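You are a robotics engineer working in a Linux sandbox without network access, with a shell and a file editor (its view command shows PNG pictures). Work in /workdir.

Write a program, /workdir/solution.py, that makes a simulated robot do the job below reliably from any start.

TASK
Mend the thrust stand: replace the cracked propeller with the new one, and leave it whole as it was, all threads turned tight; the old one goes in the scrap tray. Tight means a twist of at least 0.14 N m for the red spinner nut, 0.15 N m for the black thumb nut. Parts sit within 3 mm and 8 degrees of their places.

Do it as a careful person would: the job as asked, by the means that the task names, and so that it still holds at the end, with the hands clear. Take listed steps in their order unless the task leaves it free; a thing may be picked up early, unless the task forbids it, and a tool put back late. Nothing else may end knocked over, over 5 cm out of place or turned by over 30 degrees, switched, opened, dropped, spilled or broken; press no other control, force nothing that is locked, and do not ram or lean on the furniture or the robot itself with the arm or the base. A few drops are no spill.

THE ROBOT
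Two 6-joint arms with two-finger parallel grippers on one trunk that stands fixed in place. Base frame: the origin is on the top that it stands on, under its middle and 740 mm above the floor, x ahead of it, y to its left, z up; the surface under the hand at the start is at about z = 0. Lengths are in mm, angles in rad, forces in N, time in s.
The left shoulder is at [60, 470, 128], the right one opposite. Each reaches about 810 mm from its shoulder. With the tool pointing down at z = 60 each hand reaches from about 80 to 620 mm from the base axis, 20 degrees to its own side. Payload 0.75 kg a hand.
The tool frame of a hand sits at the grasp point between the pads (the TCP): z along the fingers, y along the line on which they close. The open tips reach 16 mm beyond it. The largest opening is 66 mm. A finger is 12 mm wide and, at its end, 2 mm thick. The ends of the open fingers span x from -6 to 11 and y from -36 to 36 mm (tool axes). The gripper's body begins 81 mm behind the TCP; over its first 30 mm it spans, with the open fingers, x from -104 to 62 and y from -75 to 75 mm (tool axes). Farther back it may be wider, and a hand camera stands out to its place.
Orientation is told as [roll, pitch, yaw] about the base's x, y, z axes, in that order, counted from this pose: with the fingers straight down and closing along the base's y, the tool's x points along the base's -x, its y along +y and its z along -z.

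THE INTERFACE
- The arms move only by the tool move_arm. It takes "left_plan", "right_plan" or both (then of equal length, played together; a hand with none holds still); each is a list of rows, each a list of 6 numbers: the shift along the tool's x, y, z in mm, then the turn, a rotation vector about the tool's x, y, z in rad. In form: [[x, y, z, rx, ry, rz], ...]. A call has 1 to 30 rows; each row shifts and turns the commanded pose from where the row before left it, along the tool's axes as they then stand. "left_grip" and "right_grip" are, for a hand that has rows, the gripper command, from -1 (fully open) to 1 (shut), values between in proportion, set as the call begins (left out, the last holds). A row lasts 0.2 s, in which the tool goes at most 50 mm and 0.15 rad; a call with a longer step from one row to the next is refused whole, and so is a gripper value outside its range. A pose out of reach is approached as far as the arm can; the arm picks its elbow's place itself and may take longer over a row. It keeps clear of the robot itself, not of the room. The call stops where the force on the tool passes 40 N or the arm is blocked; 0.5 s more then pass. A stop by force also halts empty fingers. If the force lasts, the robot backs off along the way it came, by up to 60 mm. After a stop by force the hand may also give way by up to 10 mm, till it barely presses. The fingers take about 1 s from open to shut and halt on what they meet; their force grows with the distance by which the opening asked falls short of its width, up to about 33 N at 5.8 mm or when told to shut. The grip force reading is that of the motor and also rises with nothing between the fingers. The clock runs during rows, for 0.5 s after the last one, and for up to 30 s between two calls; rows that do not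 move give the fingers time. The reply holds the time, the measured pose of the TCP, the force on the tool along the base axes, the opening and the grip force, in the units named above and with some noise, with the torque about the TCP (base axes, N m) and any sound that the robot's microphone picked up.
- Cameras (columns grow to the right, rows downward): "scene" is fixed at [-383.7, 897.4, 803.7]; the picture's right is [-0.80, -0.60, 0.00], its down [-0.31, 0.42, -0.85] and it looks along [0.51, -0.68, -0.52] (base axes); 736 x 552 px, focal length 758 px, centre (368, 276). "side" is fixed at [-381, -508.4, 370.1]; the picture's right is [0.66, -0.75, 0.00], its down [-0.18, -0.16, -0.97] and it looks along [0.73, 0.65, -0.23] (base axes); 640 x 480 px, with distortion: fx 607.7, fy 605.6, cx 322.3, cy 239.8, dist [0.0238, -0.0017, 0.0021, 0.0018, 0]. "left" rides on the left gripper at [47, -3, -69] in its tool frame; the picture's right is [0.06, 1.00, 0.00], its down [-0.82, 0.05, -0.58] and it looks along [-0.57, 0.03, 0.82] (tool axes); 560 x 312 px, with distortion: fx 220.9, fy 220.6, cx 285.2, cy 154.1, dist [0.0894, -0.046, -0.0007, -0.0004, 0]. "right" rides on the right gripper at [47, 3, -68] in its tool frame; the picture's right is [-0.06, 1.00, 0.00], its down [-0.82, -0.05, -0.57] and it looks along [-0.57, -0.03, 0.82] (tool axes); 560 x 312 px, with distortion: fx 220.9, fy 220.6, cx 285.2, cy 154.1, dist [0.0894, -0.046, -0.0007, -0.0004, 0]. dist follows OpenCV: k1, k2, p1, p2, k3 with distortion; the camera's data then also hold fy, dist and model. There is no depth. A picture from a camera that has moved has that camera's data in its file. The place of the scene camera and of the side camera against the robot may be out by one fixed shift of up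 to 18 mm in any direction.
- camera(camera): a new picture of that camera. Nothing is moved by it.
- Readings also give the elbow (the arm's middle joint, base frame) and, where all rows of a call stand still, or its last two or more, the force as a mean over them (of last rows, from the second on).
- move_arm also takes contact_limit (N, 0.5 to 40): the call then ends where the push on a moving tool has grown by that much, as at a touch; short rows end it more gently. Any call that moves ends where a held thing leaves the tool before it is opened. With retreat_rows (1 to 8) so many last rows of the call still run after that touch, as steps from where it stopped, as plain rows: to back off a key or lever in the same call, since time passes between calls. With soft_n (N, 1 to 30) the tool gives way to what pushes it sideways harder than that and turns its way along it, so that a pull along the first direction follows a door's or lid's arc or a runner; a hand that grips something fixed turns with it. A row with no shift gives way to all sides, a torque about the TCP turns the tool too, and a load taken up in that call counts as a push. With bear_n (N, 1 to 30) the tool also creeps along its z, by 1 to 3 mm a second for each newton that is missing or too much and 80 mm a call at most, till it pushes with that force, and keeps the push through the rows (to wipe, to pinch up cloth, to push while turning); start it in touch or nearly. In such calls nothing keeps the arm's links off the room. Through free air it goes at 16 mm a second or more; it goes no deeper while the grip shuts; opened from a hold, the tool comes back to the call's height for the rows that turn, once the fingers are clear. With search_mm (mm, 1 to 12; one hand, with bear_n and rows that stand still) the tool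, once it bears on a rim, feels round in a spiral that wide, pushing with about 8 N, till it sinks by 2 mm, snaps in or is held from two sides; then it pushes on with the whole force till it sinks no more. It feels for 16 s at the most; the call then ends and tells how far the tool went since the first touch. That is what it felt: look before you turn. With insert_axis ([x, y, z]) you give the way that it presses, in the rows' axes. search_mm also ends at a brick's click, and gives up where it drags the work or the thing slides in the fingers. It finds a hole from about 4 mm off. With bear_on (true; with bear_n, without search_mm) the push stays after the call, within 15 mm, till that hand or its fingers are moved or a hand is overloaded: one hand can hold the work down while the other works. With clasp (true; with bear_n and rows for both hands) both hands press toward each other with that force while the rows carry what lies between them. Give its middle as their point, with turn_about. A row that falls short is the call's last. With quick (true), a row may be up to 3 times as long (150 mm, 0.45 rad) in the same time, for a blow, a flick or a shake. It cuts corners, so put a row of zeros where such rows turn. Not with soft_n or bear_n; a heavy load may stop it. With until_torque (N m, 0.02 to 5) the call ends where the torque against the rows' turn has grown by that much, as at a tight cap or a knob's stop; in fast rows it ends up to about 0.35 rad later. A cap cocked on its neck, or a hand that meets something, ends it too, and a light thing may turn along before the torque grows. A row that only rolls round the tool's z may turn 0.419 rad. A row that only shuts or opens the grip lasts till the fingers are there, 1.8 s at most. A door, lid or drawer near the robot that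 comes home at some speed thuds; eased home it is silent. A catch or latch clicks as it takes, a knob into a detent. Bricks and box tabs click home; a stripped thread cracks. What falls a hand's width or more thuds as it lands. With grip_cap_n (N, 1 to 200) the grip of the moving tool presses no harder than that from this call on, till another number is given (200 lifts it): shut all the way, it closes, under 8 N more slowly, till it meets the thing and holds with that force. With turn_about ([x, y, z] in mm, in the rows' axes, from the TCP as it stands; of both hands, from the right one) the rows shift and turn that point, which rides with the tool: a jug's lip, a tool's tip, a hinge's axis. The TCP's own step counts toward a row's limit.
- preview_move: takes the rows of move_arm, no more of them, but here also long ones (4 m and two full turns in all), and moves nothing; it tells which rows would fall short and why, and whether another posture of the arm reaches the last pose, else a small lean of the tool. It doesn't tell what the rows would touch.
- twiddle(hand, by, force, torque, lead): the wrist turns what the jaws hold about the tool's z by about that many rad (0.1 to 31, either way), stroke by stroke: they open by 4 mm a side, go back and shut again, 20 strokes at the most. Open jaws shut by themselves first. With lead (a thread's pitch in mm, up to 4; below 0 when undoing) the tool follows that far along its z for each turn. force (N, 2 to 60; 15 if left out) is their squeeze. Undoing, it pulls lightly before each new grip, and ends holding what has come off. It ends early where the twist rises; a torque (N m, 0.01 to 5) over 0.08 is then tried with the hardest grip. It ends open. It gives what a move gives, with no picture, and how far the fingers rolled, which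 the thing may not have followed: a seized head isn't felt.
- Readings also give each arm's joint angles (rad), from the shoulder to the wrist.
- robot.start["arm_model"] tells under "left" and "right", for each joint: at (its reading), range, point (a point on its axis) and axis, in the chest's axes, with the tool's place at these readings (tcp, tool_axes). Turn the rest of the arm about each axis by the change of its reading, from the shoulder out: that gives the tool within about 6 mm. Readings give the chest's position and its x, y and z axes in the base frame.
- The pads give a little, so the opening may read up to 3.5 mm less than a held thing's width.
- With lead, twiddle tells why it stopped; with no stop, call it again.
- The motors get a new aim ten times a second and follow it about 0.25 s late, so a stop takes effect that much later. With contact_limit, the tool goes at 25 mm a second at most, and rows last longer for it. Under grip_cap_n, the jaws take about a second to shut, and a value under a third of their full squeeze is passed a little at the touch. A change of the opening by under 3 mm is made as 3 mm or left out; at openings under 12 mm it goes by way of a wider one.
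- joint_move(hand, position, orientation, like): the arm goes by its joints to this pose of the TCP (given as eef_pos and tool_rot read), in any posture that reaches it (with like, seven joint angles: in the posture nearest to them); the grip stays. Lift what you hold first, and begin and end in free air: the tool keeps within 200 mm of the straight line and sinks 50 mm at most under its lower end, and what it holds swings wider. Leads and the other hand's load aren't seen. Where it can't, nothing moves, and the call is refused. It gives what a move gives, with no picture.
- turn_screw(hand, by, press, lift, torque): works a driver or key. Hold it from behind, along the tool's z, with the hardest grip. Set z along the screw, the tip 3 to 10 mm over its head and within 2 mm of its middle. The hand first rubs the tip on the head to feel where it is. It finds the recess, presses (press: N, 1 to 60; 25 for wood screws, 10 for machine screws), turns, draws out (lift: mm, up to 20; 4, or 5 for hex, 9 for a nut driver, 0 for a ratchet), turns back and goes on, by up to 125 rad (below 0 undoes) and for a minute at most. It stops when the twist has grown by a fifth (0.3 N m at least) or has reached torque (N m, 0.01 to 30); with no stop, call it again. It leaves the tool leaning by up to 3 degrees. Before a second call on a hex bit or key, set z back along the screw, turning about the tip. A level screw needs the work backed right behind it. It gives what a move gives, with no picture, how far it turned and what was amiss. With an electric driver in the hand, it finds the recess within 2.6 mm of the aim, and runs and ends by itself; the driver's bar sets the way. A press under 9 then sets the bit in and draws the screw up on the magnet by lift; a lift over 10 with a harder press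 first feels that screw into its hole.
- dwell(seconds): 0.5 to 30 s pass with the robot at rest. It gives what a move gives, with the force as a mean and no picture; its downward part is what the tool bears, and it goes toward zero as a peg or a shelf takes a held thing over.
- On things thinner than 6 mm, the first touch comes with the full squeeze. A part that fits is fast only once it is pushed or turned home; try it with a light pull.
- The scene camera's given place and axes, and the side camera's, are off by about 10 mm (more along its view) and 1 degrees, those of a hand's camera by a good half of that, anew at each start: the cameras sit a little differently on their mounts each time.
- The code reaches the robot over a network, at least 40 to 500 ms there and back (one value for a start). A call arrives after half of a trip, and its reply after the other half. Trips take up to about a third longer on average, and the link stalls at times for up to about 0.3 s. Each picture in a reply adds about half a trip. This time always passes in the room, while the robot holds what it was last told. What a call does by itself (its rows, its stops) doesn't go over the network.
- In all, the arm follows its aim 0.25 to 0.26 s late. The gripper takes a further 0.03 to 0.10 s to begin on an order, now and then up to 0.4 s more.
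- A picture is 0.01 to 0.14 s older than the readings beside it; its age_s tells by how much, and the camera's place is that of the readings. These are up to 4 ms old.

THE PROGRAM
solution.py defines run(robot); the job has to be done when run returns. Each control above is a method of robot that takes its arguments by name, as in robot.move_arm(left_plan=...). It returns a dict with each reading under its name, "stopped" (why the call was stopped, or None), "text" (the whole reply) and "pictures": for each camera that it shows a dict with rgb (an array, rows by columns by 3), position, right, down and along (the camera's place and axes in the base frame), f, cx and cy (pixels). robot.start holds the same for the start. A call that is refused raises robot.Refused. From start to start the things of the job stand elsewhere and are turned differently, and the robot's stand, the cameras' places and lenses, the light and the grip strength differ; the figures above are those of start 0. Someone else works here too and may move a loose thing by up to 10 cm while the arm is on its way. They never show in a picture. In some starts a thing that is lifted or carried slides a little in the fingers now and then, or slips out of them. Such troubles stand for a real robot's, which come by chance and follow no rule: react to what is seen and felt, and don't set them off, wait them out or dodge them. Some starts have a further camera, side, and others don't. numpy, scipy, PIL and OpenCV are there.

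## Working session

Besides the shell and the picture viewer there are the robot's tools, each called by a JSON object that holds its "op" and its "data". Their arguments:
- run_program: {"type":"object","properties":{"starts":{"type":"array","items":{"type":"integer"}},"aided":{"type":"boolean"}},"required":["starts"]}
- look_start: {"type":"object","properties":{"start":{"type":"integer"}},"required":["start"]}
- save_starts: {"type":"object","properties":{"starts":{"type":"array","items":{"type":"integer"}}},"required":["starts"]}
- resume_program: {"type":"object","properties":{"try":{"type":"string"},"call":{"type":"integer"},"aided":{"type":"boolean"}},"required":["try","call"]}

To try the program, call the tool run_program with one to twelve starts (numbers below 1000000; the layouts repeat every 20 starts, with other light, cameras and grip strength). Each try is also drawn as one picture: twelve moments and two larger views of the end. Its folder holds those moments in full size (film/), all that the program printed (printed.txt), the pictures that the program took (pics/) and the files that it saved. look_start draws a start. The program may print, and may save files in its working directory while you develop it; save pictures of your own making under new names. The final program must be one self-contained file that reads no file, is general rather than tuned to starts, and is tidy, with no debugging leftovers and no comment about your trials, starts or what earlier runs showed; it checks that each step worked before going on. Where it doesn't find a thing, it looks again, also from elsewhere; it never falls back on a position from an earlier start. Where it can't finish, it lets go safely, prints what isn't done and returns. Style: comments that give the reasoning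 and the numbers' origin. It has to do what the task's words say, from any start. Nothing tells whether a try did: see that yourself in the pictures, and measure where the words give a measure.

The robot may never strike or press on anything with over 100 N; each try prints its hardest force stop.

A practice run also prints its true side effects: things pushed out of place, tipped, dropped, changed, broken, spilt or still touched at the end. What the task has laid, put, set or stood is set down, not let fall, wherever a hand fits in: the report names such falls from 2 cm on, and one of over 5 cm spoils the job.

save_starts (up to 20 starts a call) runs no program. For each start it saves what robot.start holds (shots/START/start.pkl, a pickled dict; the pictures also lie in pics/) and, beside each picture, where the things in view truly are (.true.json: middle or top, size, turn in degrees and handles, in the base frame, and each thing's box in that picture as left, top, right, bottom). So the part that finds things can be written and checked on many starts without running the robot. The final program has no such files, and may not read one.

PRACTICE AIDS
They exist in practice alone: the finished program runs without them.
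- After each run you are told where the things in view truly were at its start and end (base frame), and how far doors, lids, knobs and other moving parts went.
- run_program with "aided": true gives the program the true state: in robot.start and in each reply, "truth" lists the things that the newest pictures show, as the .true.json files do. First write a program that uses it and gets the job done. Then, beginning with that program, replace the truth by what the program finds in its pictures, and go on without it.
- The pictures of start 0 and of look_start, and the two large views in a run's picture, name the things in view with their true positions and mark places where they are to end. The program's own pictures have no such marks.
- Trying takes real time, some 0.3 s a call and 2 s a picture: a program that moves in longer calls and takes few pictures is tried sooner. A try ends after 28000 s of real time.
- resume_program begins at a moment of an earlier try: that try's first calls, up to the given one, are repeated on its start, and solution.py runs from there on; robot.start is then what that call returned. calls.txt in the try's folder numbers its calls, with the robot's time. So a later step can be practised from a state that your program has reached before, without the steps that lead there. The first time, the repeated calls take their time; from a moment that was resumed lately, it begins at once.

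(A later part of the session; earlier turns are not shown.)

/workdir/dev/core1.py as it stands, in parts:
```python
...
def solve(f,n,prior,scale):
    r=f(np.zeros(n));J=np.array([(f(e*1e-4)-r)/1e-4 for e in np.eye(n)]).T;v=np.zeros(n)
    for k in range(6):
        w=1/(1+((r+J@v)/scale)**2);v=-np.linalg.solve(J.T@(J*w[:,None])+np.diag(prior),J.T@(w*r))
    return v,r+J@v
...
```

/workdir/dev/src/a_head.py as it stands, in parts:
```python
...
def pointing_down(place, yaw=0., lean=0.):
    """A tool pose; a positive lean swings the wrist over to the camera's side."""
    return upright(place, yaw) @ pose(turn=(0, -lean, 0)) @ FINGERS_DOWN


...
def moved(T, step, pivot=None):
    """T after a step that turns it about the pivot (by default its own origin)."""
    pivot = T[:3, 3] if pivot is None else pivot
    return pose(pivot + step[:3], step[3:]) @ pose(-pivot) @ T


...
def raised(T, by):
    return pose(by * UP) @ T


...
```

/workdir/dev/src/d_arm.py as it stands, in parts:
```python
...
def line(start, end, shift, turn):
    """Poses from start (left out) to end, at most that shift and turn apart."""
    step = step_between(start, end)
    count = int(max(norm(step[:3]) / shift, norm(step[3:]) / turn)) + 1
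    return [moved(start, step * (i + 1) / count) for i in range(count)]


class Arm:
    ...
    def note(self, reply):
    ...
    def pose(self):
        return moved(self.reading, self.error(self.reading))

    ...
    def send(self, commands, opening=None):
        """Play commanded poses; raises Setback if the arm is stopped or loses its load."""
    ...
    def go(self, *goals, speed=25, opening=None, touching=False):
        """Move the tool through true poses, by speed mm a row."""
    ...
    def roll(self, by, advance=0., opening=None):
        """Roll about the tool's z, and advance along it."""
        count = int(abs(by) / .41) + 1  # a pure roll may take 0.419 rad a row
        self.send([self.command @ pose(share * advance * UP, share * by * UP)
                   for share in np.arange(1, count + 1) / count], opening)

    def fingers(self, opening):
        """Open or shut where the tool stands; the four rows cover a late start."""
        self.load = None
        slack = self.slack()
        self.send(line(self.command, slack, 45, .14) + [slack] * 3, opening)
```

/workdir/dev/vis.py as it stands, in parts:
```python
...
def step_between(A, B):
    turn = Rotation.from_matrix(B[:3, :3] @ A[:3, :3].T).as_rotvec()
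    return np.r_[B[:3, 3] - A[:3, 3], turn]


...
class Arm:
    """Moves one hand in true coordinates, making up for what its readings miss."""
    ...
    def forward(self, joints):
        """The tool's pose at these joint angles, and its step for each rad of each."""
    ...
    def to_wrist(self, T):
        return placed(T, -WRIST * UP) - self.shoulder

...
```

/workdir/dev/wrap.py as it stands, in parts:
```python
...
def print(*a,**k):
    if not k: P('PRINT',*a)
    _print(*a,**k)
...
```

```bash
cd /workdir/runs && sed -n 1,150p 014_start20/dbg.txt | cut -c1-200 | sed 's/  */ /g' | awk 'NR<125'
```

```text
[1 3] go l [130. 240. 240. 0. 34.4 0. ] e [ 2. 1.3 -0.6] [-0.2 -0.6 0.2] F [2.3, -1.1, 1.4] w 66.0 
[7 6] calib left [-3.49 -1.5 6.87 0.07 -0.07 -0.3 ] hits 325 share 0.85
[9 8] go l [170. 260. 180. 0. 22.9 0. ] e [-0.2 1.1 1.2] [-0.2 -0.3 0.5] F [-0.3, -0.7, 0.8] w 66.0 
[11 10] go l [200. 200. 240. 0. 0. 0.] e [ 2.9 3.1 -0.7] [ 0.6 -0.3 -0.2] F [-0.6, 1.6, -1.0] w 66.0 
[13 12] go l [220. 200. 240. 0. -25.8 0. ] e [ 0.4 1.5 -1.3] [ 0.6 -0.3 0.2] F [0.0, -0.2, 1.5] w 66.0 
[15 14] go l [220. 340. 200. 0. 0. 0.] e [ 1.7 -0.7 2.4] [-0.1 -0.4 -0. ] F [0.3, -0.4, 1.2] w 66.0 
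[16 16] go r [ 130. -240. 240. 0. 34.4 0. ] e [ 1.6 -1.1 2.2] [ 0.5 -0.6 0.1] F [0.3, 2.0, 0.0] w 66.0 
[22 20] calib right [ 2.9 0.74 1.47 -0.26 -0.39 0.2 ] hits 333 share 0.84
[24 22] go r [ 170. -260. 180. 0. 22.9 0. ] e [-0.8 -1.2 1. ] [ 0.6 -0.1 -0.3] F [0.1, 0.5, 0.3] w 66.0 
[26 24] go r [ 200. -200. 240. 0. 0. 0.] e [ 1.3 -3.1 -1.4] [0.1 0. 0. ] F [0.0, -1.7, -0.9] w 66.0 
[28 25] go r [ 220. -200. 240. 0. -25.8 0. ] e [-1.1 -2.2 -1. ] [ 0. -0.1 0. ] F [0.5, 0.8, 1.4] w 66.0 
[30 28] go r [ 220. -340. 200. 0. 0. 0.] e [ 0.3 -0.1 1.6] [ 0.8 0.1 -0.1] F [-0.8, -0.1, -0.2] w 66.0 
[31 30] go l [245. 130. 170. 0. 0. 0.] e [ 0.5 0.9 -0.5] [ 0.5 -0.3 -0.1] F [-1.2, 1.9, -1.8] w 66.0 
[32 30] sight [257. 54.4 -2.5 -0.3 4.2 4.3] (np.float64(410.7116628571596), np.float64(0.47980334445929856))
[33 33] go l [245. 210. 170. 0. 0. 0.] e [ 2.2 -1.7 2.3] [-0.2 -0.4 0.3] F [0.5, -1.7, -0.4] w 66.0 
[34 33] sight [262.3 50. -0.3 -0.8 4.1 4.5] (np.float64(215.5658784215112), np.float64(0.4481619094002312))
[35 36] go l [220. 340. 200. 0. 0. 0.] e [ 0.3 -0.8 -0.2] [ 0. -0.3 0. ] F [-0.4, -0.9, -0.4] w 66.0 
[36 39] go r [245. -10. 170. 0. 0. 0.] e [ 0.5 -2.1 3.3] [ 0.2 -0.2 0. ] F [-1.6, -3.4, -0.8] w 66.0 
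[37 39] sight [266.6 54.4 0.2 0.4 -0.8 -0.3] (np.float64(533.5998429687133), np.float64(0.5634634033460543))
[38 42] go r [245. -90. 170. 0. 0. 0.] e [0.3 0.2 2.7] [ 0.6 -0.2 -0.2] F [0.9, 1.1, 0.0] w 66.0 
[39 42] sight [267.3 54.5 0.4 0.3 -0.8 -0.2] (np.float64(331.8309457127965), np.float64(0.49527006822805447))
[39 42] fix left [-1.29 -1.24 1.94] [ 0.45 -4.21 -3.59]
[39 42] fix left [0.6 2.79 0.11] [ 0.58 0.03 -0.25]
[39 42] fix right [0.69 0.11 0.61] [-0.42 0.84 1.05]
[39 42] fix right [ 0.59 -0.55 0.03] [ 0.11 0.03 -0.04]
[39 42] stand [263.5 53.6 0. 0. 0. 0.7] guess [270. 60.]
[40 46] go r [ 245. -235. 115. 0. 0. 0.] e [1.8 1.9 3.1] [ 0.9 -0.3 -0.1] F [-0.3, 0.9, 0.4] w 66.0 
[41 46] measure [ 265.4 -223.3 19.7 0.1 0. 4.8] hits 181 share 0.64 True
[41 46] measure [ 265. -212.1 18.6 -0.1 -0. 5.1] hits 57 share 0.20 False
[41 46] measure [ 265.5 -223.4 19.7 0.1 0. 4.8] hits 178 share 0.63 True
[41 46] measure [ 274.3 -210.2 -0.1 -0. -0.1 5.7] hits 73 share 0.25 False
[41 46] measure [ 272.9 -222.2 1.9 -0. 0. 3.4] hits 95 share 0.33 False
[41 46] measure [ 274.7 -233.4 1.4 -0. -0. 4.3] hits 50 share 0.18 False
[41 46] found new propeller [ 265.4 -223.3 19.7 0. 0. 4.8] TRUE [265.0, -225.0] foot 18.0 yaw -86.0 tilt 0
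[41 46] spot guard [ 70. 215.]
[41 46] spot spinner nut [135. 80.]
[41 46] spot washer [145. 10.]
[41 46] spot right thumb nut [ 160. -100.]
[41 46] spot left thumb nut [175. 315.]
[41 46] ######## step 0 right thumb nut
[43 49] go r [ 246.9 -232.8 153. 1. -0.4 -0.1] e [-1.6 -1.3 0.5] [ 0.5 -0.2 -0.1] F [-0.5, -0.5, -1.9] w 40.1 
[43 49] == take_off right thumb nut
[44 52] go r [265. -58.4 146. 0. 0. 0. ] e [-0.3 -0.7 1.4] [ 0.3 -0. -0. ] F [0.4, 0.3, 1.3] w 40.1 
[45 52] fix right [-0.21 0.46 -0.35] [-0.02 -0.08 -0.18]
[45 52] standfit hits 277 share 0.46
[46 54] go r [265. -58.4 124. 0. 0. 0. ] e [-0.2 0. 2.9] [ 0.6 -0.3 -0.1] F [-1.1, -0.4, 0.2] w 40.1 
[47 54] fix right [-0.11 -0.42 -0.17] [-0.04 -0.04 -0.04]
[47 54] standfit hits 216 share 0.45
[48 55] go r [265. -58.4 112. 0. 0. 0. ] e [-0.1 -0.2 0.5] [ 0.3 0. -0.1] F [0.1, -0.6, 0.3] w 40.1 
[49 57] go r [265. -58.4 103. 0. 0. 0. ] e [0.2 0.2 1. ] [ 0.2 0. -0.1] F [0.4, 0.2, 1.4] w 40.1 
[52 61] go r [ 265. -58.4 96. 0. 0. -103.6] e [0.3 0. 0.5] [ 0.2 -0.1 -0.4] F [0.3, 0.9, 1.4] w 40.1 
[53 62] closed right thumb nut 21.6 33.0 [-0. 0. 22.2 0.2 -0.1 -0. ] TRUE [265.0, -62.0] foot 74.0 yaw -90.0 tilt 0
[54 66] turn -5.9 twist -0.05 w 21.6 [ 265.9 -58.7 97.5 -0.1 0.6 -127.2] [0.4, 2.3, -8.7] TRUE [265.0, -62.0] foot 75.0 yaw -112.0 tilt 0
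[55 67] go r [ 265.9 -58.7 108.9 -0.1 0.6 -127.2] e [ -0.6 -0.6 -10.2] [-0.2 0.2 0.2] F [2.6, 4.6, -23.8] w 21.4 TRUE [265.0, -62.0] foot 75.0 yaw -108.0 tilt 0
[55 67] comes_up False
[58 73] go r [ 265. -58.4 97. 0. 0. -103.5] e [-0. -0.5 1.9] [ 0. 0.1 -0.2] F [-0.9, -2.7, 0.3] w 39.4 
[59 74] closed right thumb nut 22.8 32.8 [ 0.3 0. 23.9 0.1 -0.1 0. ] TRUE [265.0, -62.0] foot 75.0 yaw -108.0 tilt 0
[60 78] turn -5.9 twist -0.08 w 22.8 [ 265.4 -58.9 99.6 0.1 0.2 -126.5] [1.1, 3.7, -2.4] TRUE [265.0, -62.0] foot 76.0 yaw -131.0 tilt 0
[61 80] go r [ 265.4 -58.9 111.1 0.1 0.2 -126.5] e [-0.6 -1. -8.8] [-0.4 0.3 0.2] F [3.7, 3.9, -23.8] w 22.8 TRUE [265.0, -62.0] foot 76.0 yaw -132.0 tilt 0
[61 80] comes_up False
[64 86] go r [ 265. -58.4 98. 0. 0. -103.8] e [-0.8 0.2 0.7] [ 0.3 0.2 -0.3] F [-0.1, -0.8, 1.9] w 38.6 
[65 87] closed right thumb nut 21.6 33.1 [ 0.4 0. 21.9 -0.2 -0.1 -0. ] TRUE [265.0, -62.0] foot 76.0 yaw -132.0 tilt 0
[66 91] turn -5.9 twist -0.09 w 21.4 [ 265.3 -59.4 98.8 -0.3 0.1 -127.6] [2.6, 4.0, -5.3] TRUE [265.0, -62.0] foot 77.0 yaw -154.0 tilt 0
[67 92] go r [ 265.3 -59.4 110.3 -0.3 0.1 -127.6] e [-0.3 -0.4 -9.7] [-0.4 0.2 0. ] F [3.0, 6.0, -25.9] w 21.1 TRUE [265.0, -62.0] foot 77.0 yaw -152.0 tilt 0
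[67 92] comes_up False
[70 98] go r [ 265. -58.4 99. 0. 0. -103.9] e [ 0.1 -0.3 1.2] [-0. -0.2 -0. ] F [0.1, 0.2, 0.4] w 39.1 
[71 99] closed right thumb nut 22.8 32.8 [ 0.4 0. 22.9 0.1 -0. -0. ] TRUE [265.0, -62.0] foot 77.0 yaw -152.0 tilt 0
[72 103] turn -5.9 twist -0.02 w 22.8 [ 265.3 -58.9 100.5 0.1 0.2 -127.3] [1.7, 3.1, -3.5] TRUE [265.0, -62.0] foot 78.0 yaw -176.0 tilt 0
[73 104] go r [ 265.3 -58.9 112. 0.1 0.2 -127.3] e [-0.2 -0.7 -9.3] [-0.4 0.2 -0.1] F [2.8, 4.3, -25.2] w 22.8 TRUE [265.0, -62.0] foot 78.0 yaw -176.0 tilt 0
[73 104] comes_up False
[76 110] go r [ 265. -58.4 100. 0. 0. -103.6] e [-0.9 -1.6 -1.1] [-0.3 0.1 -0.4] F [-1.4, -1.8, -0.4] w 38.9 
[77 111] go r [ 265. -58.4 100. 0. 0. -103.6] e [0.3 0.2 0.8] [-0.2 -0. -0.3] F [-0.3, -2.5, -1.0] w 38.9 
[78 113] closed right thumb nut 21.4 33.7 [-0.6 0. 22.8 0. 0. -0. ] TRUE [265.0, -62.0] foot 78.0 yaw -176.0 tilt 0
[79 116] turn -5.9 twist -0.04 w 21.1 [ 266.1 -58.1 101.8 0.2 0.1 -127.3] [1.2, 4.5, -2.1] TRUE [265.0, -62.0] foot 79.0 yaw 162.0 tilt 0
[80 118] go r [ 266.1 -58.1 113.3 0.2 0.1 -127.3] e [-0.6 -1. -8.9] [-0.4 0.2 0.1] F [3.0, 5.3, -25.0] w 21.1 TRUE [265.0, -62.0] foot 79.0 yaw 163.0 tilt 0
[80 118] comes_up False
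[83 124] go r [ 265. -58.4 101. 0. 0. -103.4] e [-0.6 -0.1 2.8] [ 0.2 0. -0.4] F [0.6, -0.2, 0.2] w 39.1 
[84 125] go r [ 265. -58.4 101. 0. 0. -103.4] e [-0.6 -0.4 1.1] [ 0. 0.2 -0. ] F [-0.4, 0.1, 1.0] w 39.1 
[85 126] closed right thumb nut 22.8 32.9 [ 0.5 0. 22.8 -0.1 -0.1 -0. ] TRUE [265.0, -62.0] foot 79.0 yaw 163.0 tilt 0
[86 130] turn -5.9 twist -0.06 w 22.8 [ 265.4 -59.3 102.6 -0. 0.1 -127.5] [1.7, 2.6, -3.9] TRUE [265.0, -62.0] foot 80.0 yaw 139.0 tilt 0
[87 131] go r [ 265.4 -59.3 114.1 -0. 0.1 -127.5] e [-0.8 -0.6 -8.3] [-0.6 0.3 0.2] F [2.0, 3.9, -25.4] w 22.8 TRUE [265.0, -62.0] foot 80.0 yaw 138.0 tilt 0
[87 131] comes_up False
[90 137] go r [ 265. -58.4 102. 0. 0. -103.7] e [0.4 0.8 3.3] [ 0.3 0. -0.4] F [0.1, 0.8, 1.4] w 38.9 
[91 138] go r [ 265. -58.4 102. 0. 0. -103.7] e [0.5 0.7 1.9] [ 0.2 0. -0.3] F [-0.4, 0.4, 0.5] w 38.9 
[92 139] go r [ 265. -58.4 102. 0. 0. -103.7] e [ 0.3 -0.3 0.6] [-0. -0. 0.1] F [1.9, 1.8, -0.5] w 38.9 
[93 141] closed right thumb nut 21.4 32.9 [ 0.3 0. 22.6 0.1 0. -0. ] TRUE [265.0, -62.0] foot 80.0 yaw 138.0 tilt 0
[94 144] turn -5.9 twist -0.03 w 21.4 [ 266. -59.7 105.4 -0. -0. -127.5] [0.2, 2.3, -2.2] TRUE [265.0, -63.0] foot 82.0 yaw 115.0 tilt 1
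[95 146] go r [ 266. -59.7 116.9 -0. -0. -127.5] e [-0.5 0.2 7.6] [ 0.4 -0.1 0.2] F [-0.3, -0.4, -1.7] w 21.4 TRUE [265.0, -62.0] foot 101.0 yaw 115.0 tilt 0
[95 146] comes_up True
[96 146] go r [ 265.4 -59.5 128.5 -0.2 0.3 -127.3] e [-0.3 -0.3 6.4] [ 0.4 -0.2 -0.2] F [0.2, -0.2, -2.0] w 21.4 TRUE [265.0, -63.0] foot 112.0 yaw 115.0 tilt 0
[97 148] go r [ 265.4 -59.5 132.5 -0.2 0.3 -127.3] e [-0.5 0.2 2.4] [-0.1 0.2 -0.1] F [-1.5, -1.2, -0.3] w 21.4 TRUE [264.0, -62.0] foot 112.0 yaw 115.0 tilt 0
[97 148] == park right thumb nut
[97 148] spot right thumb nut [ 160. -100.]
[100 158] !! ['right hand out of reach, approached as far as the arm can: row 4 (row 4: joint 6 at its end (1 is at the shoulder); short by 3.0 mm and 0.087 rad)'] None
[100 158] go r [ 160.3 -100. 153. 0.1 -0. -0. ] e [94. 38.4 6.5] [ 0.9 0.7 -119. ] F [1.4, 3.6, 0.7] w 21.4 TRUE [254.0, -65.0] foot 136.0 yaw 124.0 tilt 1
[103 163] go r [ 160.3 -100. 50.6 0.1 -0. -0. ] e [-0.1 -0.8 7.2] [ 0.6 -0.7 0.3] F [-0.3, -0.7, 0.2] w 21.4 TRUE [162.0, -103.0] foot 34.0 yaw -117.0 tilt 1
[104 163] hold right thumb nut [-0.1 -0.1 22.2 0.2 -0.3 -0. ] hits 64 share 0.86 world [-105.3 -152.9 35.3 0.4 -1. -0.4] TRUE [162.0, -103.0] foot 34.0 yaw -117.0 tilt 1
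[105 165] go r [160. -99.9 38.2 0.2 0.3 -0. ] e [ 0.3 -1. 6.3] [ 0.6 -0.7 0.2] F [0.2, 0.0, 0.8] w 21.4 TRUE [162.0, -103.0] foot 21.0 yaw -117.0 tilt 1
[107 168] go r [ 160.8 -101. 84.5 1. -1. 0.5] e [-1.6 -1.5 7.2] [ 0.7 -0.6 0.7] F [1.1, 0.0, -1.9] w 39.4 
[108 169] go r [ 140.6 -100.7 123. 0. 0. 0. ] e [-1.1 -2.2 4.9] [ 0.5 -0.6 0.6] F [-0.1, -1.1, -2.0] w 66.0 
[109 169] measure [ 159.7 -100.1 1.4 -0. 0. 0.3] hits 123 share 0.98 True
[109 169] measure [235.6 -29.4 1.5 0. 0. 0.3] hits 29 share 0.32 False
[109 169] measure [ 160. -100.1 0.6 -0. -0. 0.3] hits 122 share 0.97 True
[109 169] found right thumb nut [ 159.7 -100.1 1.4 0. 0. 0.3] TRUE [161.0, -103.0] foot 0.0 yaw -110.0 tilt 0
[109 169] ######## step 1 left thumb nut
[109 169] == take_off left thumb nut
[110 173] go r [ 220. -340. 200. 0. 0. 0.] e [-1. -0.5 3.5] [ 1. -0.3 0.4] F [-0.6, 0.1, -1.1] w 66.0 
[111 176] go l [262.1 165.6 146. 0. 0. 0. ] e [ 1. -0.6 1.1] [ 0.1 -0.2 0.3] F [0.8, -0.7, 1.4] w 38.9 
[112 176] fix left [-0.27 0.83 -1.65] [ 0.21 0.15 -0.22]
[112 176] standfit hits 192 share 0.39
[113 177] go l [262.1 165.6 124. 0. 0. 0. ] e [0.8 0.3 0.3] [ 0.2 -0.1 0.1] F [-0.3, -0.7, 1.7] w 38.9 
[114 177] fix left [-0.55 -0.13 -0.72] [-0.08 -0.02 -0.34]
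[114 177] standfit hits 152 share 0.39
[115 179] go l [262.1 165.6 112. 0. 0. 0. ] e [1. 0.2 1. ] [ 0.3 -0.2 -0.1] F [0.0, 0.0, 0.1] w 38.9 
[116 180] go l [262.1 165.6 103. 0. 0. 0. ] e [-0.2 0.8 1.5] [ 0. -0.1 0. ] F [0.6, 0.0, 1.2] w 38.9 
[119 184] go l [ 262.1 165.6 96. 0. 0. -111.1] e [0.7 1.1 0.1] [ 0. -0.3 -0.2] F [1.0, 0.1, 2.2] w 38.9 
[120 185] go l [ 262.1 165.6 96. 0. 0. -111.1] e [-0.8 1.7 -0.9] [0.3 0.1 0.3] F [-1.5, 2.2, -0.6] w 38.9 
[121 186] go l [ 262.1 165.6 96. 0. 0. -111.1] e [-0. 0.7 0.3] [0.2 0. 0.3] F [-1.6, 2.9, -0.3] w 38.9 
[122 188] closed left thumb nut 21.1 33.2 [-0.6 0. 22.3 -0.1 -0.3 -0. ] TRUE [265.0, 162.0] foot 74.0 yaw -90.0 tilt 0
[123 189] turn -2.0 twist -0.08 w 21.1 [263. 167.7 96.1 0.6 -0.3 3.2] [1.3, 0.2, 0.8] TRUE [265.0, 162.0] foot 74.0 yaw 24.0 tilt 0
[124 190] go l [263. 167.7 105.2 0.6 -0.3 3.2] e [ 0. 0. -9.] [-0. -0. 0.5] F [3.8, -8.2, -25.9] w 21.1 TRUE [265.0, 162.0] foot 74.0 yaw 25.0 tilt 0
[124 190] comes_up False
[127 194] go l [ 262.1 165.6 97. 0. 0. -103.6] e [-0.1 -0.8 -0.7] [-0. 0.2 0.1] F [0.1, 0.7, 1.4] w 39.1 
[128 196] closed left thumb nut 22.8 33.0 [-0.1 0. 20.4 -0.1 -0.1 0. ] TRUE [265.0, 162.0] foot 74.0 yaw 25.0 tilt 0
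```

```bash
cd /workdir/runs && grep -h '!!\|PRINT' 014_start2*/dbg.txt | cut -c1-260 | head -14; grep -h 'spot\|stand \|calib\|found' 014_start2[12]/dbg.txt | sed 's/  */ /g'; sed -n '/step 1/,$p' 014_start22/dbg.txt | tail -42 | cut -c1-190| sed 's/  */ /g' | head -24; cd ../dev; cat > k1.py <<'E'
from vis import *
import pickle,sys
np.set_printoptions(precision=1,suppress=True,linewidth=200,formatter={'float':lambda x:'%5.1f'%x})
run=sys.argv[1];K=pickle.load(open(f'../runs/{run}/kin.pkl','rb'))
class R: start=pickle.load(open('../shots/%d/start.pkl'%(int(run.split('start')[1])%20),'rb'))
A={h:Arm(R,h) for h in('left','right')};q0={h:A[h].joints for h in A}
for h,cmd,read,q,F,M,w,n in K:
    a=A[h];J=a.forward(q)[1];lag=solve(J,step_between(read,cmd))*1e3;dq=(q-q0[h])*1e3;q0[h]=q
    if int(sys.argv[2])<=n<=int(sys.argv[3]): print(n,h[0],'rho %3.0f'%norm(a.to_wrist(read)[:2]),'z %3.0f'%read[2,3],'q6 %5.2f'%q[5],'dq',dq.clip(-99,99).round().astype(int),'lag',lag,'Fz',F[2])
E
python k1.py 014_start20 92 108;python k1.py 014_start20 116 131
```

```text
[100 158]    !! ['right hand out of reach, approached as far as the arm can: row 4 (row 4: joint 6 at its end (1 is at the shoulder); short by 3.0 mm and 0.087 rad)'] None
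[141 213]    !! ['left hand out of reach, approached as far as the arm can: row 4 (row 4: joint 6 at its end (1 is at the shoulder); short by 1.0 mm and 0.175 rad)'] None
[142 214]    !! ['left hand out of reach, approached as far as the arm can: row 1 (row 1: joint 6 at its end (1 is at the shoulder); short by 1.0 mm and 0.384 rad)'] None
[145 217]    !! ['left hand out of reach, approached as far as the arm can: row 1 (row 1: joint 6 at its end (1 is at the shoulder); short by 1.0 mm and 0.087 rad)'] None
[146 218]    !! ['left hand out of reach, approached as far as the arm can: row 1 (row 1: joint 6 at its end (1 is at the shoulder); short by 1.0 mm and 0.384 rad)'] None
[148 220]    !! ['left hand out of reach, approached as far as the arm can: row 1 (row 1: joint 6 at its end (1 is at the shoulder); short by 1.0 mm and 0.384 rad)'] None
[150 222]    !! ['left hand out of reach, approached as far as the arm can: row 1 (row 1: joint 6 at its end (1 is at the shoulder); short by 2.0 mm and 0.367 rad)'] None
[153 225]    !! ['left hand out of reach, approached as far as the arm can: row 1 (row 1: joint 6 at its end (1 is at the shoulder); short by 0.0 mm and 0.384 rad)'] None
[154 226]    !! ['left hand out of reach, approached as far as the arm can: row 1 (row 1: joint 6 at its end (1 is at the shoulder); short by 1.0 mm and 0.384 rad)'] None
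[155 227]    !! ['stopped in row 3 (left hand): the held thing left the tool; the commanded pose is now the measured one'] stopped in row 3 (left hand): the held thing left the tool; the commanded pose is now the measured one
[155 227] PRINT left thumb nut: it slipped out of the fingers
[157 229]    !! ['left hand out of reach, approached as far as the arm can: row 1 (row 1: joint 6 at its end (1 is at the shoulder); short by 1.0 mm and 0.367 rad)'] None
[193 277]    !! ['left hand out of reach, approached as far as the arm can: row 3 (row 3: joint 6 at its end (1 is at the shoulder); short by 2.0 mm and 0.349 rad)'] None
[194 277]    !! ['left hand out of reach, approached as far as the arm can: row 1 (row 1: joint 6 at its end (1 is at the shoulder); short by 1.0 mm and 0.384 rad)'] None
[7 9] calib left [ 5.51 11.43 -5.64 0.44 -0.01 -0.46] hits 356 share 0.87
[22 28] calib right [-6.88 -1.2 14.56 0.29 0.14 -0.15] hits 301 share 0.85
[39 58] stand [314.3 -99.2 0. 0. 0. -0.1] guess [ 320. -110.]
[41 63] found new propeller [ 316.4 -374.5 20. 0. 0. 3. ] TRUE [315.0, -375.0] foot 18.0 yaw -86.0 tilt 0
[41 63] spot guard [ 70. -215.]
[41 63] spot spinner nut [ 180. -110.]
[41 63] spot washer [ 215. -180.]
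[41 63] spot right thumb nut [ 215. -250.]
[41 63] spot left thumb nut [210. 50.]
[102 187] spot right thumb nut [ 215. -250.]
[119 219] found right thumb nut [ 213.3 -248.6 0.3 0. 0. 0.4] TRUE [216.0, -246.0] foot 0.0 yaw -117.0 tilt 0
[7 7] calib left [ 9.83 10.67 0.22 -0.31 -0.35 0.98] hits 309 share 0.78
[22 21] calib right [-0.1 -4.91 7.56 0.46 -0.06 0.23] hits 312 share 0.83
[39 46] stand [268.5 -46.9 0. 0. 0. 0.3] guess [255. -40.]
[41 50] found new propeller [ 269. -327.6 19.9 0. 0. 5.7] TRUE [265.0, -325.0] foot 18.0 yaw -86.0 tilt 0
[41 50] spot guard [ 70. -215.]
[41 50] spot spinner nut [135. -65.]
[41 50] spot washer [170. -5.]
[41 50] spot right thumb nut [ 200. -290.]
[41 50] spot left thumb nut [165. 85.]
[96 151] spot right thumb nut [ 200. -290.]
[113 179] found right thumb nut [ 204.4 -287.9 1.5 0. 0. 0.1] TRUE [199.0, -290.0] foot 0.0 yaw -117.0 tilt 0
[253 337] found left thumb nut [293.7 59.5 0.5 0. 0. 0. ] TRUE [265.0, 62.0] foot 75.0 yaw -136.0 tilt 0
[264 351] found left thumb nut [ 533. -241.2 0.3 0. 0. 0. ] TRUE [265.0, 62.0] foot 75.0 yaw -136.0 tilt 0
[255 341] go l [293.7 59.5 54.5 0. 0. 0. ] e [ 5.4 -6. 35.8] [-3.1 -2. 0.6] F [-4.2, 9.6, 26.5] w 37.6 
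[256 341] measure [289.9 55.8 0.3 -0. 0. 0. ] hits 21 share 0.17 False
[256 341] PRINT left thumb nut: it is no longer where it was seen
[258 345] go l [299.4 53.5 153. -3.8 -2.3 0.7] e [-0. 0. 13.5] [-1.5 -0.9 -0.3] F [-1.2, 0.8, -1.6] w 40.7 
[258 345] == pick_up left thumb nut
[259 347] go l [268.5 59.5 123. 0. 0. 0. ] e [ 1.9 -3.3 14.7] [-1.6 -0.9 0.2] F [0.4, 0.7, 0.5] w 65.4 
[260 347] measure [285. -15.8 1. 0. 0. 0. ] hits 34 share 0.27 False
[260 347] measure [278.4 15.9 -0.2 0. -0. -0. ] hits 28 share 0.23 False
[260 347] measure [257.4 -46.9 0.9 0. -0. -0. ] hits 44 share 0.35 False
[261 349] go l [268.5 59.5 230. 0. 0. 0. ] e [-0.8 1.5 11.2] [-1.4 -0.9 -0.2] F [-1.4, 4.3, -2.2] w 65.4 
[262 349] measure [286.5 60.4 0.5 -0. 0. -0. ] hits 43 share 0.34 False
[262 349] measure [278. -10.2 -0.2 0. -0. -0. ] hits 29 share 0.23 False
[262 349] measure [248. -92.9 0. 0. -0. -0. ] hits 41 share 0.33 False
[263 351] go l [268.5 59.5 230. 0. -25.8 0. ] e [-0.4 -0.1 12.2] [-1.3 -1.1 0.1] F [1.4, -1.3, 1.3] w 65.4 
[264 351] measure [ 533. -241.2 0.3 0. -0. -0. ] hits 58 share 0.44 True
[264 351] measure [ 565. -120.4 2.1 -0. 0. -0. ] hits 66 share 0.54 True
[264 351] measure [ 561.1 -181.1 -3. -0. -0. 0. ] hits 54 share 0.41 True
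[264 351] found left thumb nut [ 533. -241.2 0.3 0. 0. 0. ] TRUE [265.0, 62.0] foot 75.0 yaw -136.0 tilt 0
[265 354] !! ['left hand out of reach, approached as far as the arm can: row 7 (row 7: the arm is stretched; short by 4.0 mm and 0.0 rad)'] None
[265 354] go l [ 533. -241.2 82.3 0. 0. 0. ] e [-158.6 179.2 143. ] [-13.9 -25.1 1.1] F [-1.3, 2.9, 0.5] w 38.4 
[266 354] !! ['left hand out of reach, approached as far as the arm can: row 1 (row 1: the arm is stretched; short by 5.0 mm and 0.0 rad)'] None
[266 354] PRINT line 988, in pick_up
 arm.go(raised(self.grip_pose(part, yaw), height), speed=8)
 ~~~~~~^^^^^^^^^^^^^^^^^^^^^^^^^^^^^^^^^^^^^^^^^^^^^^^^^^^^
92 r rho 457 z 102 q6  2.94 dq [ 0  0  5 -2 -2 -8] lag [  5.8  -4.6   8.3  -5.4  -7.7  -4.1] Fz -0.5
93 r rho 457 z 102 q6  2.94 dq [ 0  0  0 -1  0  3] lag [ -0.3 -11.0  -0.7   1.0   0.4  -2.6] Fz -3.1
94 r rho 457 z 105 q6 -2.93 dq [ -4  -5  -3   3   7 -99] lag [  3.1  -8.0   1.0  -1.7  -4.8 -19.2] Fz -2.2
95 r rho 455 z 124 q6 -2.94 dq [  2 -19 -32   0  46  -4] lag [  0.0 -12.5   0.9  -2.1 -10.7   3.5] Fz -1.7
96 r rho 453 z 135 q6 -2.93 dq [  0 -14 -15   0  21   4] lag [ -0.1 -12.7  -2.6  -0.1  -6.9  -3.0] Fz -2.0
97 r rho 456 z 135 q6 -2.93 dq [  0   9 -12   2  15   0] lag [ -2.1   9.5   2.3  -1.4 -10.7  -8.3] Fz -0.3
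98 r rho 456 z 134 q6 -0.02 dq [ 0  0 -2  0  2 99] lag [ -1.5   9.3   2.3  -1.8 -10.7  13.2] Fz -0.5
100 r rho 446 z 159 q6 -3.06 dq [ 21 -47 -12  -5  44 -99] lag [ -0.0  -0.0  -0.0   0.0  -0.0  -0.0] Fz 0.7
102 r rho 446 z 160 q6 -0.02 dq [ 3 -2  1 -6 10 99] lag [ -3.9   2.9  -2.0   5.4  -8.8  18.2] Fz -1.3
103 r rho 378 z  58 q6  1.34 dq [ 99 -99  99  -7 -99  99] lag [  0.0  26.5  -1.4  13.4  -7.9  -1.9] Fz 0.2
105 r rho 378 z  44 q6  1.33 dq [ -4  23  18   9 -42  -7] lag [ -8.0  26.5   1.1  13.1  -5.1  -9.6] Fz 0.8
106 r rho 377 z  49 q6  1.33 dq [  4 -13   1 -12   5   3] lag [ -3.6   5.9   0.2  11.2  -5.7  -4.3] Fz -0.7
107 r rho 372 z  91 q6  1.33 dq [  8 -78 -48  -9  99   0] lag [ -3.8   9.7 -14.6  11.7  -0.9  -4.2] Fz -1.9
108 r rho 372 z 127 q6  1.38 dq [ 46 -44 -72  14  99  49] lag [ -5.2  26.3 -15.3  13.8  -1.3   2.8] Fz -2.0
116 l rho 371 z 105 q6  0.99 dq [  0   5  25   3 -30   0] lag [ -1.8   7.5   7.1   7.4  -6.6  -6.5] Fz 1.2
117 l rho 371 z 104 q6  0.99 dq [ 0  0  0 -7  0  0] lag [ -0.8  -7.7  -0.0   8.6   1.5  -1.8] Fz -0.5
118 l rho 372 z 104 q6 -0.95 dq [  0   0   0  -2   0 -99] lag [ -0.1  -8.3   0.6   8.0  -0.4 -18.0] Fz 0.1
119 l rho 371 z  96 q6 -0.95 dq [  0  10  17   6 -31  -5] lag [  3.7   8.8   2.9  11.7   1.2  -5.0] Fz 2.2
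120 l rho 371 z  95 q6 -0.95 dq [2 4 0 1 7 5] lag [  3.2   7.6 -11.3   9.7  -0.4  -0.7] Fz -0.6
121 l rho 372 z  96 q6 -0.95 dq [ 0  0 -3  0  1  0] lag [  1.6   2.5  -6.3  11.3  -6.9 -11.3] Fz -0.3
122 l rho 372 z  96 q6 -0.94 dq [ 1  0  0 -1  0  2] lag [ -1.3  -6.4  -0.3   0.9  -0.5   0.3] Fz 0.5
123 l rho 372 z  97 q6  1.05 dq [-3 -2 -2 -6  2 99] lag [  0.3  -6.6  -0.4   7.9  -1.7  10.2] Fz 0.8
124 l rho 372 z  97 q6  1.06 dq [0 2 0 0 0 9] lag [ -0.7 -29.0 -22.3  -1.0  30.9  -4.5] Fz -25.9
125 l rho 370 z 102 q6  1.06 dq [  0 -12  -5  -8   4   5] lag [ -0.4   4.7   5.1   8.8  -1.8  -4.5] Fz 1.7
126 l rho 371 z 101 q6 -0.81 dq [  0   1   1   1  -2 -99] lag [ -0.3   2.4   4.5   7.3  -0.8 -17.0] Fz -0.1
127 l rho 373 z  96 q6 -0.82 dq [ 0 13  2 20 -7 -9] lag [  0.5   3.8   9.1   6.9  -3.8  -8.2] Fz 1.4
128 l rho 372 z  96 q6 -0.82 dq [ 2  0  2 -4  2  0] lag [  0.0  -6.8  -2.8   2.3   0.7   1.1] Fz 0.0
129 l rho 372 z  96 q6  1.30 dq [-4 -2  0 -9  3 99] lag [  1.7  -6.4  -2.8  15.0  -2.7   9.4] Fz -1.1
130 l rho 372 z  96 q6  1.31 dq [0 0 0 0 0 3] lag [ -1.2 -29.2 -22.2  -0.9  30.7  -1.7] Fz -23.5
131 l rho 371 z 102 q6  1.31 dq [  0 -11  -7  -8   7   2] lag [  0.4   4.5   6.8   8.4  -6.8  -0.7] Fz -0.1
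```

```bash
cd /workdir/dev; cat > k2.py <<'E'
from vis import *
import pickle,sys
np.set_printoptions(precision=1,suppress=True,linewidth=220,formatter={'float':lambda x:'%5.1f'%x,'int':lambda x:'%3d'%x})
run=sys.argv[1];K=pickle.load(open(f'../runs/{run}/kin.pkl','rb'))
class R: start=pickle.load(open('../shots/%d/start.pkl'%(int(run.split('start')[1])%20),'rb'))
A={h:Arm(R,h) for h in('left','right')};q0={h:A[h].joints for h in A}
for h,cmd,read,q,F,M,w,n in K:
    a=A[h];J=a.forward(q)[1];lag=solve(J,step_between(read,cmd))*1e3;dq=(q-q0[h])*1e3;q0[h]=q;tau=J.T@np.r_[np.array(F)*1e-3,M]
    if int(sys.argv[2])<=n<=int(sys.argv[3]) and h[0]==sys.argv[4]: print(n,'rho %3.0f'%norm(a.to_wrist(read)[:2]),'z %3.0f'%read[2,3],'dq',dq.clip(-99,99).round().astype(int)[:5],'lag',lag[:5],'tau',-tau[:5]*[1,1,1,10,10],'dz %.1f'%(cmd-read)[2,3])
E
python k2.py 014_start20 16 97 r
```

```text
16 rho 292 z 242 dq [-99 -99  99  99 -84] lag [  0.1  -0.9   3.0   3.9   1.1] tau [ -0.0  -0.2   0.3  -1.6   3.8] dz -0.1
17 rho 291 z 242 dq [ -4  -2   5   3   0] lag [  4.6   2.4  -2.5  -0.6   0.7] tau [  0.2   0.2   0.3  -0.7   0.5] dz 0.0
19 rho 291 z 242 dq [  0   0   0   0   2] lag [  4.3   2.2  -1.9  -0.1  -0.3] tau [  0.1  -0.1   0.2  -0.5   2.8] dz -0.1
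21 rho 291 z 242 dq [  0   0   0   0   0] lag [  4.5   2.9  -2.3  -0.1  -0.7] tau [ -0.0  -0.0   0.0  -0.8   0.5] dz -0.2
24 rho 278 z 181 dq [-56 -19  99 -99 -99] lag [  1.8  12.8  -0.4  -5.2   1.8] tau [  0.0  -0.0   0.1  -1.0   0.3] dz -3.1
26 rho 302 z 239 dq [ 99  51 -99 -99 -23] lag [  6.4  14.8 -20.1  -3.5   8.9] tau [  0.2  -0.2  -0.6   1.4  -3.5] dz 1.6
28 rho 277 z 239 dq [ 99 -81  99 -99 -99] lag [ -1.3  11.1  -3.8   0.0   4.6] tau [  0.0   0.3   0.6   1.4   1.7] dz -2.2
30 rho 205 z 202 dq [-99 -99  99  99  90] lag [  8.6  14.3  -5.6 -14.2   3.3] tau [ -0.0   0.1  -0.2  -1.0  -0.9] dz -1.3
36 rho 493 z 173 dq [ 99  99 -99 -12  89] lag [  2.8  11.8 -14.5   0.2   2.9] tau [ -0.1  -0.2  -1.0  -0.9  -7.5] dz -1.5
38 rho 421 z 173 dq [-72 -99  99   2 -99] lag [ -3.3   2.3  -9.4   0.4   7.9] tau [  0.2  -0.1   0.3   0.3   2.8] dz 1.8
40 rho 296 z 118 dq [-99 -99  99  -5 -99] lag [ -0.7  12.9  -1.8  -7.7   3.1] tau [ -0.2   0.1   0.3  -1.3   1.1] dz -3.4
42 rho 296 z 117 dq [  0   0   2   0  -6] lag [ -0.4  -2.6  -1.8   0.5   4.7] tau [  0.0   0.0   0.6   0.7   4.0] dz 1.3
43 rho 292 z 153 dq [  0 -52 -71   1  99] lag [  0.7   8.1 -18.5  -2.4   9.0] tau [ -0.0  -0.5  -0.8  -0.4  -1.5] dz 3.0
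44 rho 455 z 147 dq [ 99  99 -99  -7  99] lag [  2.0   9.2  -1.5  -4.6   2.4] tau [  0.1   0.6   0.5   0.1   0.8] dz -3.8
46 rho 455 z 127 dq [  0  11  54  -1 -68] lag [ -2.3  11.4   1.0  -2.0   3.9] tau [ -0.3   0.1  -0.2  -1.9  -1.8] dz -5.5
48 rho 456 z 112 dq [ -3  14  24   5 -35] lag [ -3.0   8.1   1.5  -0.2   2.8] tau [  0.2   0.2   0.0   0.3  -0.3] dz -4.2
49 rho 457 z 104 dq [  0  10  14   0 -21] lag [  5.5   7.6   6.8  -4.0  -2.0] tau [  0.2   0.6   0.5   0.3   0.5] dz -5.5
50 rho 457 z 104 dq [  0   0   0   0  -1] lag [ -0.0 -11.6  -0.4   0.0   0.6] tau [  0.1  -0.0   0.7  -0.2   5.2] dz 5.4
51 rho 457 z 104 dq [  0   0   0  -2  -2] lag [ -0.3 -10.1  -2.1   1.0   4.5] tau [ -0.2  -0.4   0.5  -0.3   5.4] dz 5.2
52 rho 457 z  96 dq [  0   7  14   0 -19] lag [  3.3   9.4   3.8  -1.9   2.2] tau [ -0.0   0.6   0.6  -0.3   1.6] dz -5.4
53 rho 457 z  96 dq [  2   0   2  -3  -2] lag [ -1.3 -12.2   0.4   3.5  -0.8] tau [ -0.5   0.5   0.6  -1.5   2.7] dz 5.5
54 rho 455 z  97 dq [ -2  -5   5   1  -7] lag [  1.2  -7.6  -5.8   0.6   7.9] tau [ -0.3  -3.8  -1.8  -2.3   4.9] dz 5.2
55 rho 455 z  99 dq [  0   0  -3   0  10] lag [  1.3 -35.3 -24.8  -2.9  26.6] tau [  0.1 -10.5  -5.2   1.1  12.1] dz 23.3
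56 rho 453 z 105 dq [  0 -16   0   4  -3] lag [ -0.1   3.1  -1.1  -1.9   2.4] tau [  0.4   0.7   0.9   1.7   3.2] dz -1.1
57 rho 453 z 105 dq [  0   0   0  -2  -2] lag [ -0.6   2.9  -0.9   0.3   4.8] tau [ -0.1   0.3   0.7  -0.2   4.1] dz -1.1
58 rho 457 z  99 dq [  2  19  -7   0  12] lag [  6.0  10.8  -6.3  -4.4  -1.9] tau [  0.2   0.1  -0.7   0.1  -5.3] dz -3.1
59 rho 457 z  99 dq [  0   0   0  -2   0] lag [ -0.4 -10.9  -0.7   2.9   1.9] tau [  0.2   0.0   1.0   1.7   7.0] dz 5.2
60 rho 456 z 100 dq [  0  -2   0  -1  -1] lag [ -0.6 -10.4  -2.3   3.3   4.1] tau [ -0.2  -1.0   0.4   0.4   7.2] dz 5.5
61 rho 457 z 102 dq [  0   0  -9   1  19] lag [  1.5 -35.0 -19.7  -2.5  15.7] tau [  0.7 -10.6  -5.3   3.1  11.6] dz 21.7
62 rho 455 z 109 dq [  0 -13  -3   2  -2] lag [  0.0   2.9   2.3  -2.5   2.3] tau [  0.1   0.4   0.4   0.7   0.8] dz -2.0
63 rho 455 z 109 dq [  0   0   1  -2   0] lag [ -0.4   2.3   1.0   1.8   1.1] tau [  0.5   0.5   0.5   2.1   1.1] dz -1.4
64 rho 457 z  99 dq [  0  13  13   6 -17] lag [  3.1  11.0   4.4  -3.5  -0.9] tau [  0.1   0.8   0.3   0.8  -1.7] dz -6.3
65 rho 457 z  98 dq [ -4   2   0   0   0] lag [  2.3 -12.7  -0.6   2.5   0.4] tau [  0.2   0.3   0.5   2.9   3.4] dz 6.0
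66 rho 456 z  99 dq [  0  -2   0   0   0] lag [  3.1 -10.4  -4.5   0.5   3.5] tau [  0.3  -2.4  -0.3   1.3   8.6] dz 6.1
67 rho 457 z 100 dq [  0   0  -6   0  12] lag [  0.6 -37.2 -19.3  -0.5  19.2] tau [ -0.0 -11.5  -5.4   0.5  14.9] dz 22.6
68 rho 454 z 111 dq [  0 -19  -8  -2   3] lag [ -0.4   7.5   7.6   2.7  -4.5] tau [  0.5   0.3   0.3   2.1   0.3] dz -5.7
69 rho 454 z 109 dq [  0   2   5   2  -1] lag [  0.2   5.6   2.4   0.5  -0.5] tau [  0.1  -0.0  -0.4   0.6  -3.3] dz -3.3
70 rho 457 z 100 dq [  4  17   5  -9 -11] lag [  3.8  11.5   6.4   0.8  -3.8] tau [ -0.1   0.2   0.1   0.3   0.2] dz -7.1
71 rho 457 z 100 dq [  0   0   0   2   0] lag [  0.8 -11.5  -0.9  -2.0   0.6] tau [ -0.3   0.2   0.9  -1.2   6.3] dz 5.5
72 rho 456 z 100 dq [  0  -1  -2   0   2] lag [  1.3 -10.6  -3.4  -1.7   4.3] tau [  0.1  -1.4   0.1   0.6   8.0] dz 5.9
73 rho 457 z 103 dq [  0   0  -7   0  14] lag [  1.1 -35.8 -20.1  -0.2  18.7] tau [  0.2 -11.2  -5.7   1.1  11.9] dz 22.3
74 rho 454 z 112 dq [  0 -18  -3  -2   0] lag [  0.0   6.4   4.8   1.7  -0.5] tau [  0.1   0.3   0.3   0.1   0.3] dz -4.4
75 rho 454 z 111 dq [  0   0   2   5   5] lag [  0.2   7.0   1.4  -3.0  -5.7] tau [ -0.2  -0.2  -0.4  -0.5  -1.7] dz -3.6
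76 rho 457 z  99 dq [  0  21  12   0 -16] lag [  1.4  10.6   0.3  -1.0  -3.6] tau [ -0.2  -0.3  -0.8  -1.2  -4.6] dz -4.9
77 rho 458 z 101 dq [  0   2 -12  -3   6] lag [ -1.4   7.9  -1.2   1.0  -8.8] tau [  0.4  -0.5  -0.9   1.2  -4.2] dz -3.3
78 rho 458 z 101 dq [  0   0   0   1  -2] lag [  0.3 -11.3  -0.2  -0.4   2.0] tau [ -0.4   0.1   0.8  -0.1   6.3] dz 5.3
79 rho 458 z 102 dq [  0  -2   0  -3   0] lag [  0.5 -11.1  -0.4   2.4   2.8] tau [ -0.4  -0.8   0.7  -0.1   9.3] dz 5.2
80 rho 458 z 104 dq [  0   0  -9   0  17] lag [  1.1 -34.4 -21.3  -1.4  17.7] tau [  0.1 -11.1  -5.3   0.6  14.2] dz 22.0
81 rho 456 z 113 dq [  0 -15  -4  -2   2] lag [ -0.9   4.3   5.9   3.3  -2.0] tau [  0.4   0.6   0.8   1.6   2.8] dz -3.7
82 rho 456 z 113 dq [  0   0   0   4   7] lag [ -0.2   5.1   3.1  -0.2  -6.9] tau [ -0.2  -0.1  -0.3  -0.8  -2.1] dz -3.2
83 rho 456 z 104 dq [  0   8  18   5 -24] lag [  0.3  13.1   7.7   0.7  -8.7] tau [  0.3   0.0   0.0   1.2  -0.3] dz -8.2
84 rho 457 z 102 dq [  0   4   0   0  -2] lag [ -1.3  12.2   7.7  -6.2  -8.0] tau [ -0.1   0.4   0.3  -1.1  -0.2] dz -7.8
85 rho 456 z 102 dq [ -2   0   2  -2  -4] lag [  0.7 -10.4  -2.6   1.6   4.0] tau [ -0.3  -0.4   1.5   0.1  13.4] dz 5.5
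86 rho 456 z 102 dq [  0   0  -2  -2   4] lag [  1.3 -10.3  -3.3   2.9   4.5] tau [  0.2  -1.6  -0.1   2.2   7.3] dz 5.7
87 rho 458 z 106 dq [  0   0 -12   0  23] lag [  0.1 -36.6 -15.6  -1.4  11.3] tau [ -0.1 -11.3  -5.9   0.0  10.9] dz 21.3
88 rho 455 z 117 dq [  0 -19 -11   0  10] lag [ -0.1   7.7  10.0   2.2  -9.2] tau [  0.1   0.2  -0.3   0.3  -2.6] dz -6.5
89 rho 455 z 117 dq [  2   1   0   4   2] lag [  0.3   7.5   8.0  -2.0 -11.0] tau [  0.3   0.1   0.2   1.2   1.3] dz -5.8
90 rho 457 z 105 dq [  0  18  12  -2 -28] lag [  5.7  12.5  13.9  -6.5 -11.2] tau [ -0.1   0.6   0.6  -0.4   1.0] dz -9.8
91 rho 458 z 104 dq [  0   1   2   0  -2] lag [  5.6  11.3  13.4  -7.1  -9.9] tau [ -0.2   0.2   0.2  -1.7   0.3] dz -9.1
92 rho 457 z 102 dq [  0   0   5  -2  -2] lag [  5.8  -4.6   8.3  -5.4  -7.7] tau [  0.5  -0.1   0.6   1.4   5.1] dz -0.3
93 rho 457 z 102 dq [  0   0   0  -1   0] lag [ -0.3 -11.0  -0.7   1.0   0.4] tau [  0.4  -1.4  -0.1   1.4   5.5] dz 5.2
94 rho 457 z 105 dq [ -4  -5  -3   3   7] lag [  3.1  -8.0   1.0  -1.7  -4.8] tau [ -0.4  -0.9  -0.0  -1.3   4.5] dz 3.4
95 rho 455 z 124 dq [  2 -19 -32   0  46] lag [  0.0 -12.5   0.9  -2.1 -10.7] tau [ -0.1  -0.8  -0.6   0.1  -1.2] dz 5.5
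96 rho 453 z 135 dq [  0 -14 -15   0  21] lag [ -0.1 -12.7  -2.6  -0.1  -6.9] tau [  0.1  -0.9  -0.6   0.4   0.1] dz 6.7
97 rho 456 z 135 dq [  0   9 -12   2  15] lag [ -2.1   9.5   2.3  -1.4 -10.7] tau [ -0.3  -0.2  -0.6  -1.7  -3.8] dz -5.0
```

```bash
cd /workdir/dev; cat src/a_head.py src/b_shapes.py src/c_vision.py src/d_arm.py > ../solution.py; cat >> ../solution.py <<'E'
np.set_printoptions(precision=1,suppress=True,linewidth=220,formatter={'float':lambda x:'%5.1f'%x})
def run(robot):
    a=Arm(robot,'right');a.go(pointing_down((200,-60,170)));C=pointing_down((200,-60,170))
    def probe(tag):
        o=[]
        for sg in(1,-1,1,-1):
            d=moved(C,sg*a.forward(a.joints)[1]@np.array([1,1,1,1,1,1])*-.035)
            a.send(line(a.command,d,12,.1)+[d]);a.send(line(a.command,C,4,.1)+[C]);o.append(solve(a.forward(a.joints)[1],step_between(a.reading,a.command))*1e3)
        o=np.array(o);print(tag,'mid',o.mean(0),'half',(o[::2]-o[1::2]).mean(0)/2,'rep',abs(o[:2]-o[2:]).max(0))
    probe('first')
    for k in range(3): a.roll(1.9,0);a.roll(-1.9,0)
    probe('rolls')
    for k in range(4): a.roll(1.9,0);a.roll(-1.9,-.4);a.send([C])
    probe('advan')
    for k in range(4):
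        a.fingers(0);a.send(line(a.command,C,4,.1));a.fingers(40);a.send(line(a.command,C,4,.1))
    probe('finge')
    for k in range(4):
        a.send([raised(C,15),raised(C,19),raised(C,23),raised(C,23)]);a.fingers(40);a.send(line(a.command,C,4,.1))
    probe('jumps')
    r=robot.move_arm(right_plan=[[0,0,0,0,0,.3]]*4,until_torque=.02);a.note(r);print(r['stopped'])
    if r['stopped']: a.command=a.reading
    else: a.command=a.command@pose(turn=(0,0,1.2))
    probe('resyn')
    r=robot.move_arm(right_plan=[[0,0,-4,0,0,0]]*8,contact_limit=.5);a.note(r);print(r['stopped'])
    if r['stopped']: a.command=a.reading
    else: a.command=a.command@pose((0,0,-32))
    probe('resy2')
E
```

```text
(no output)
```

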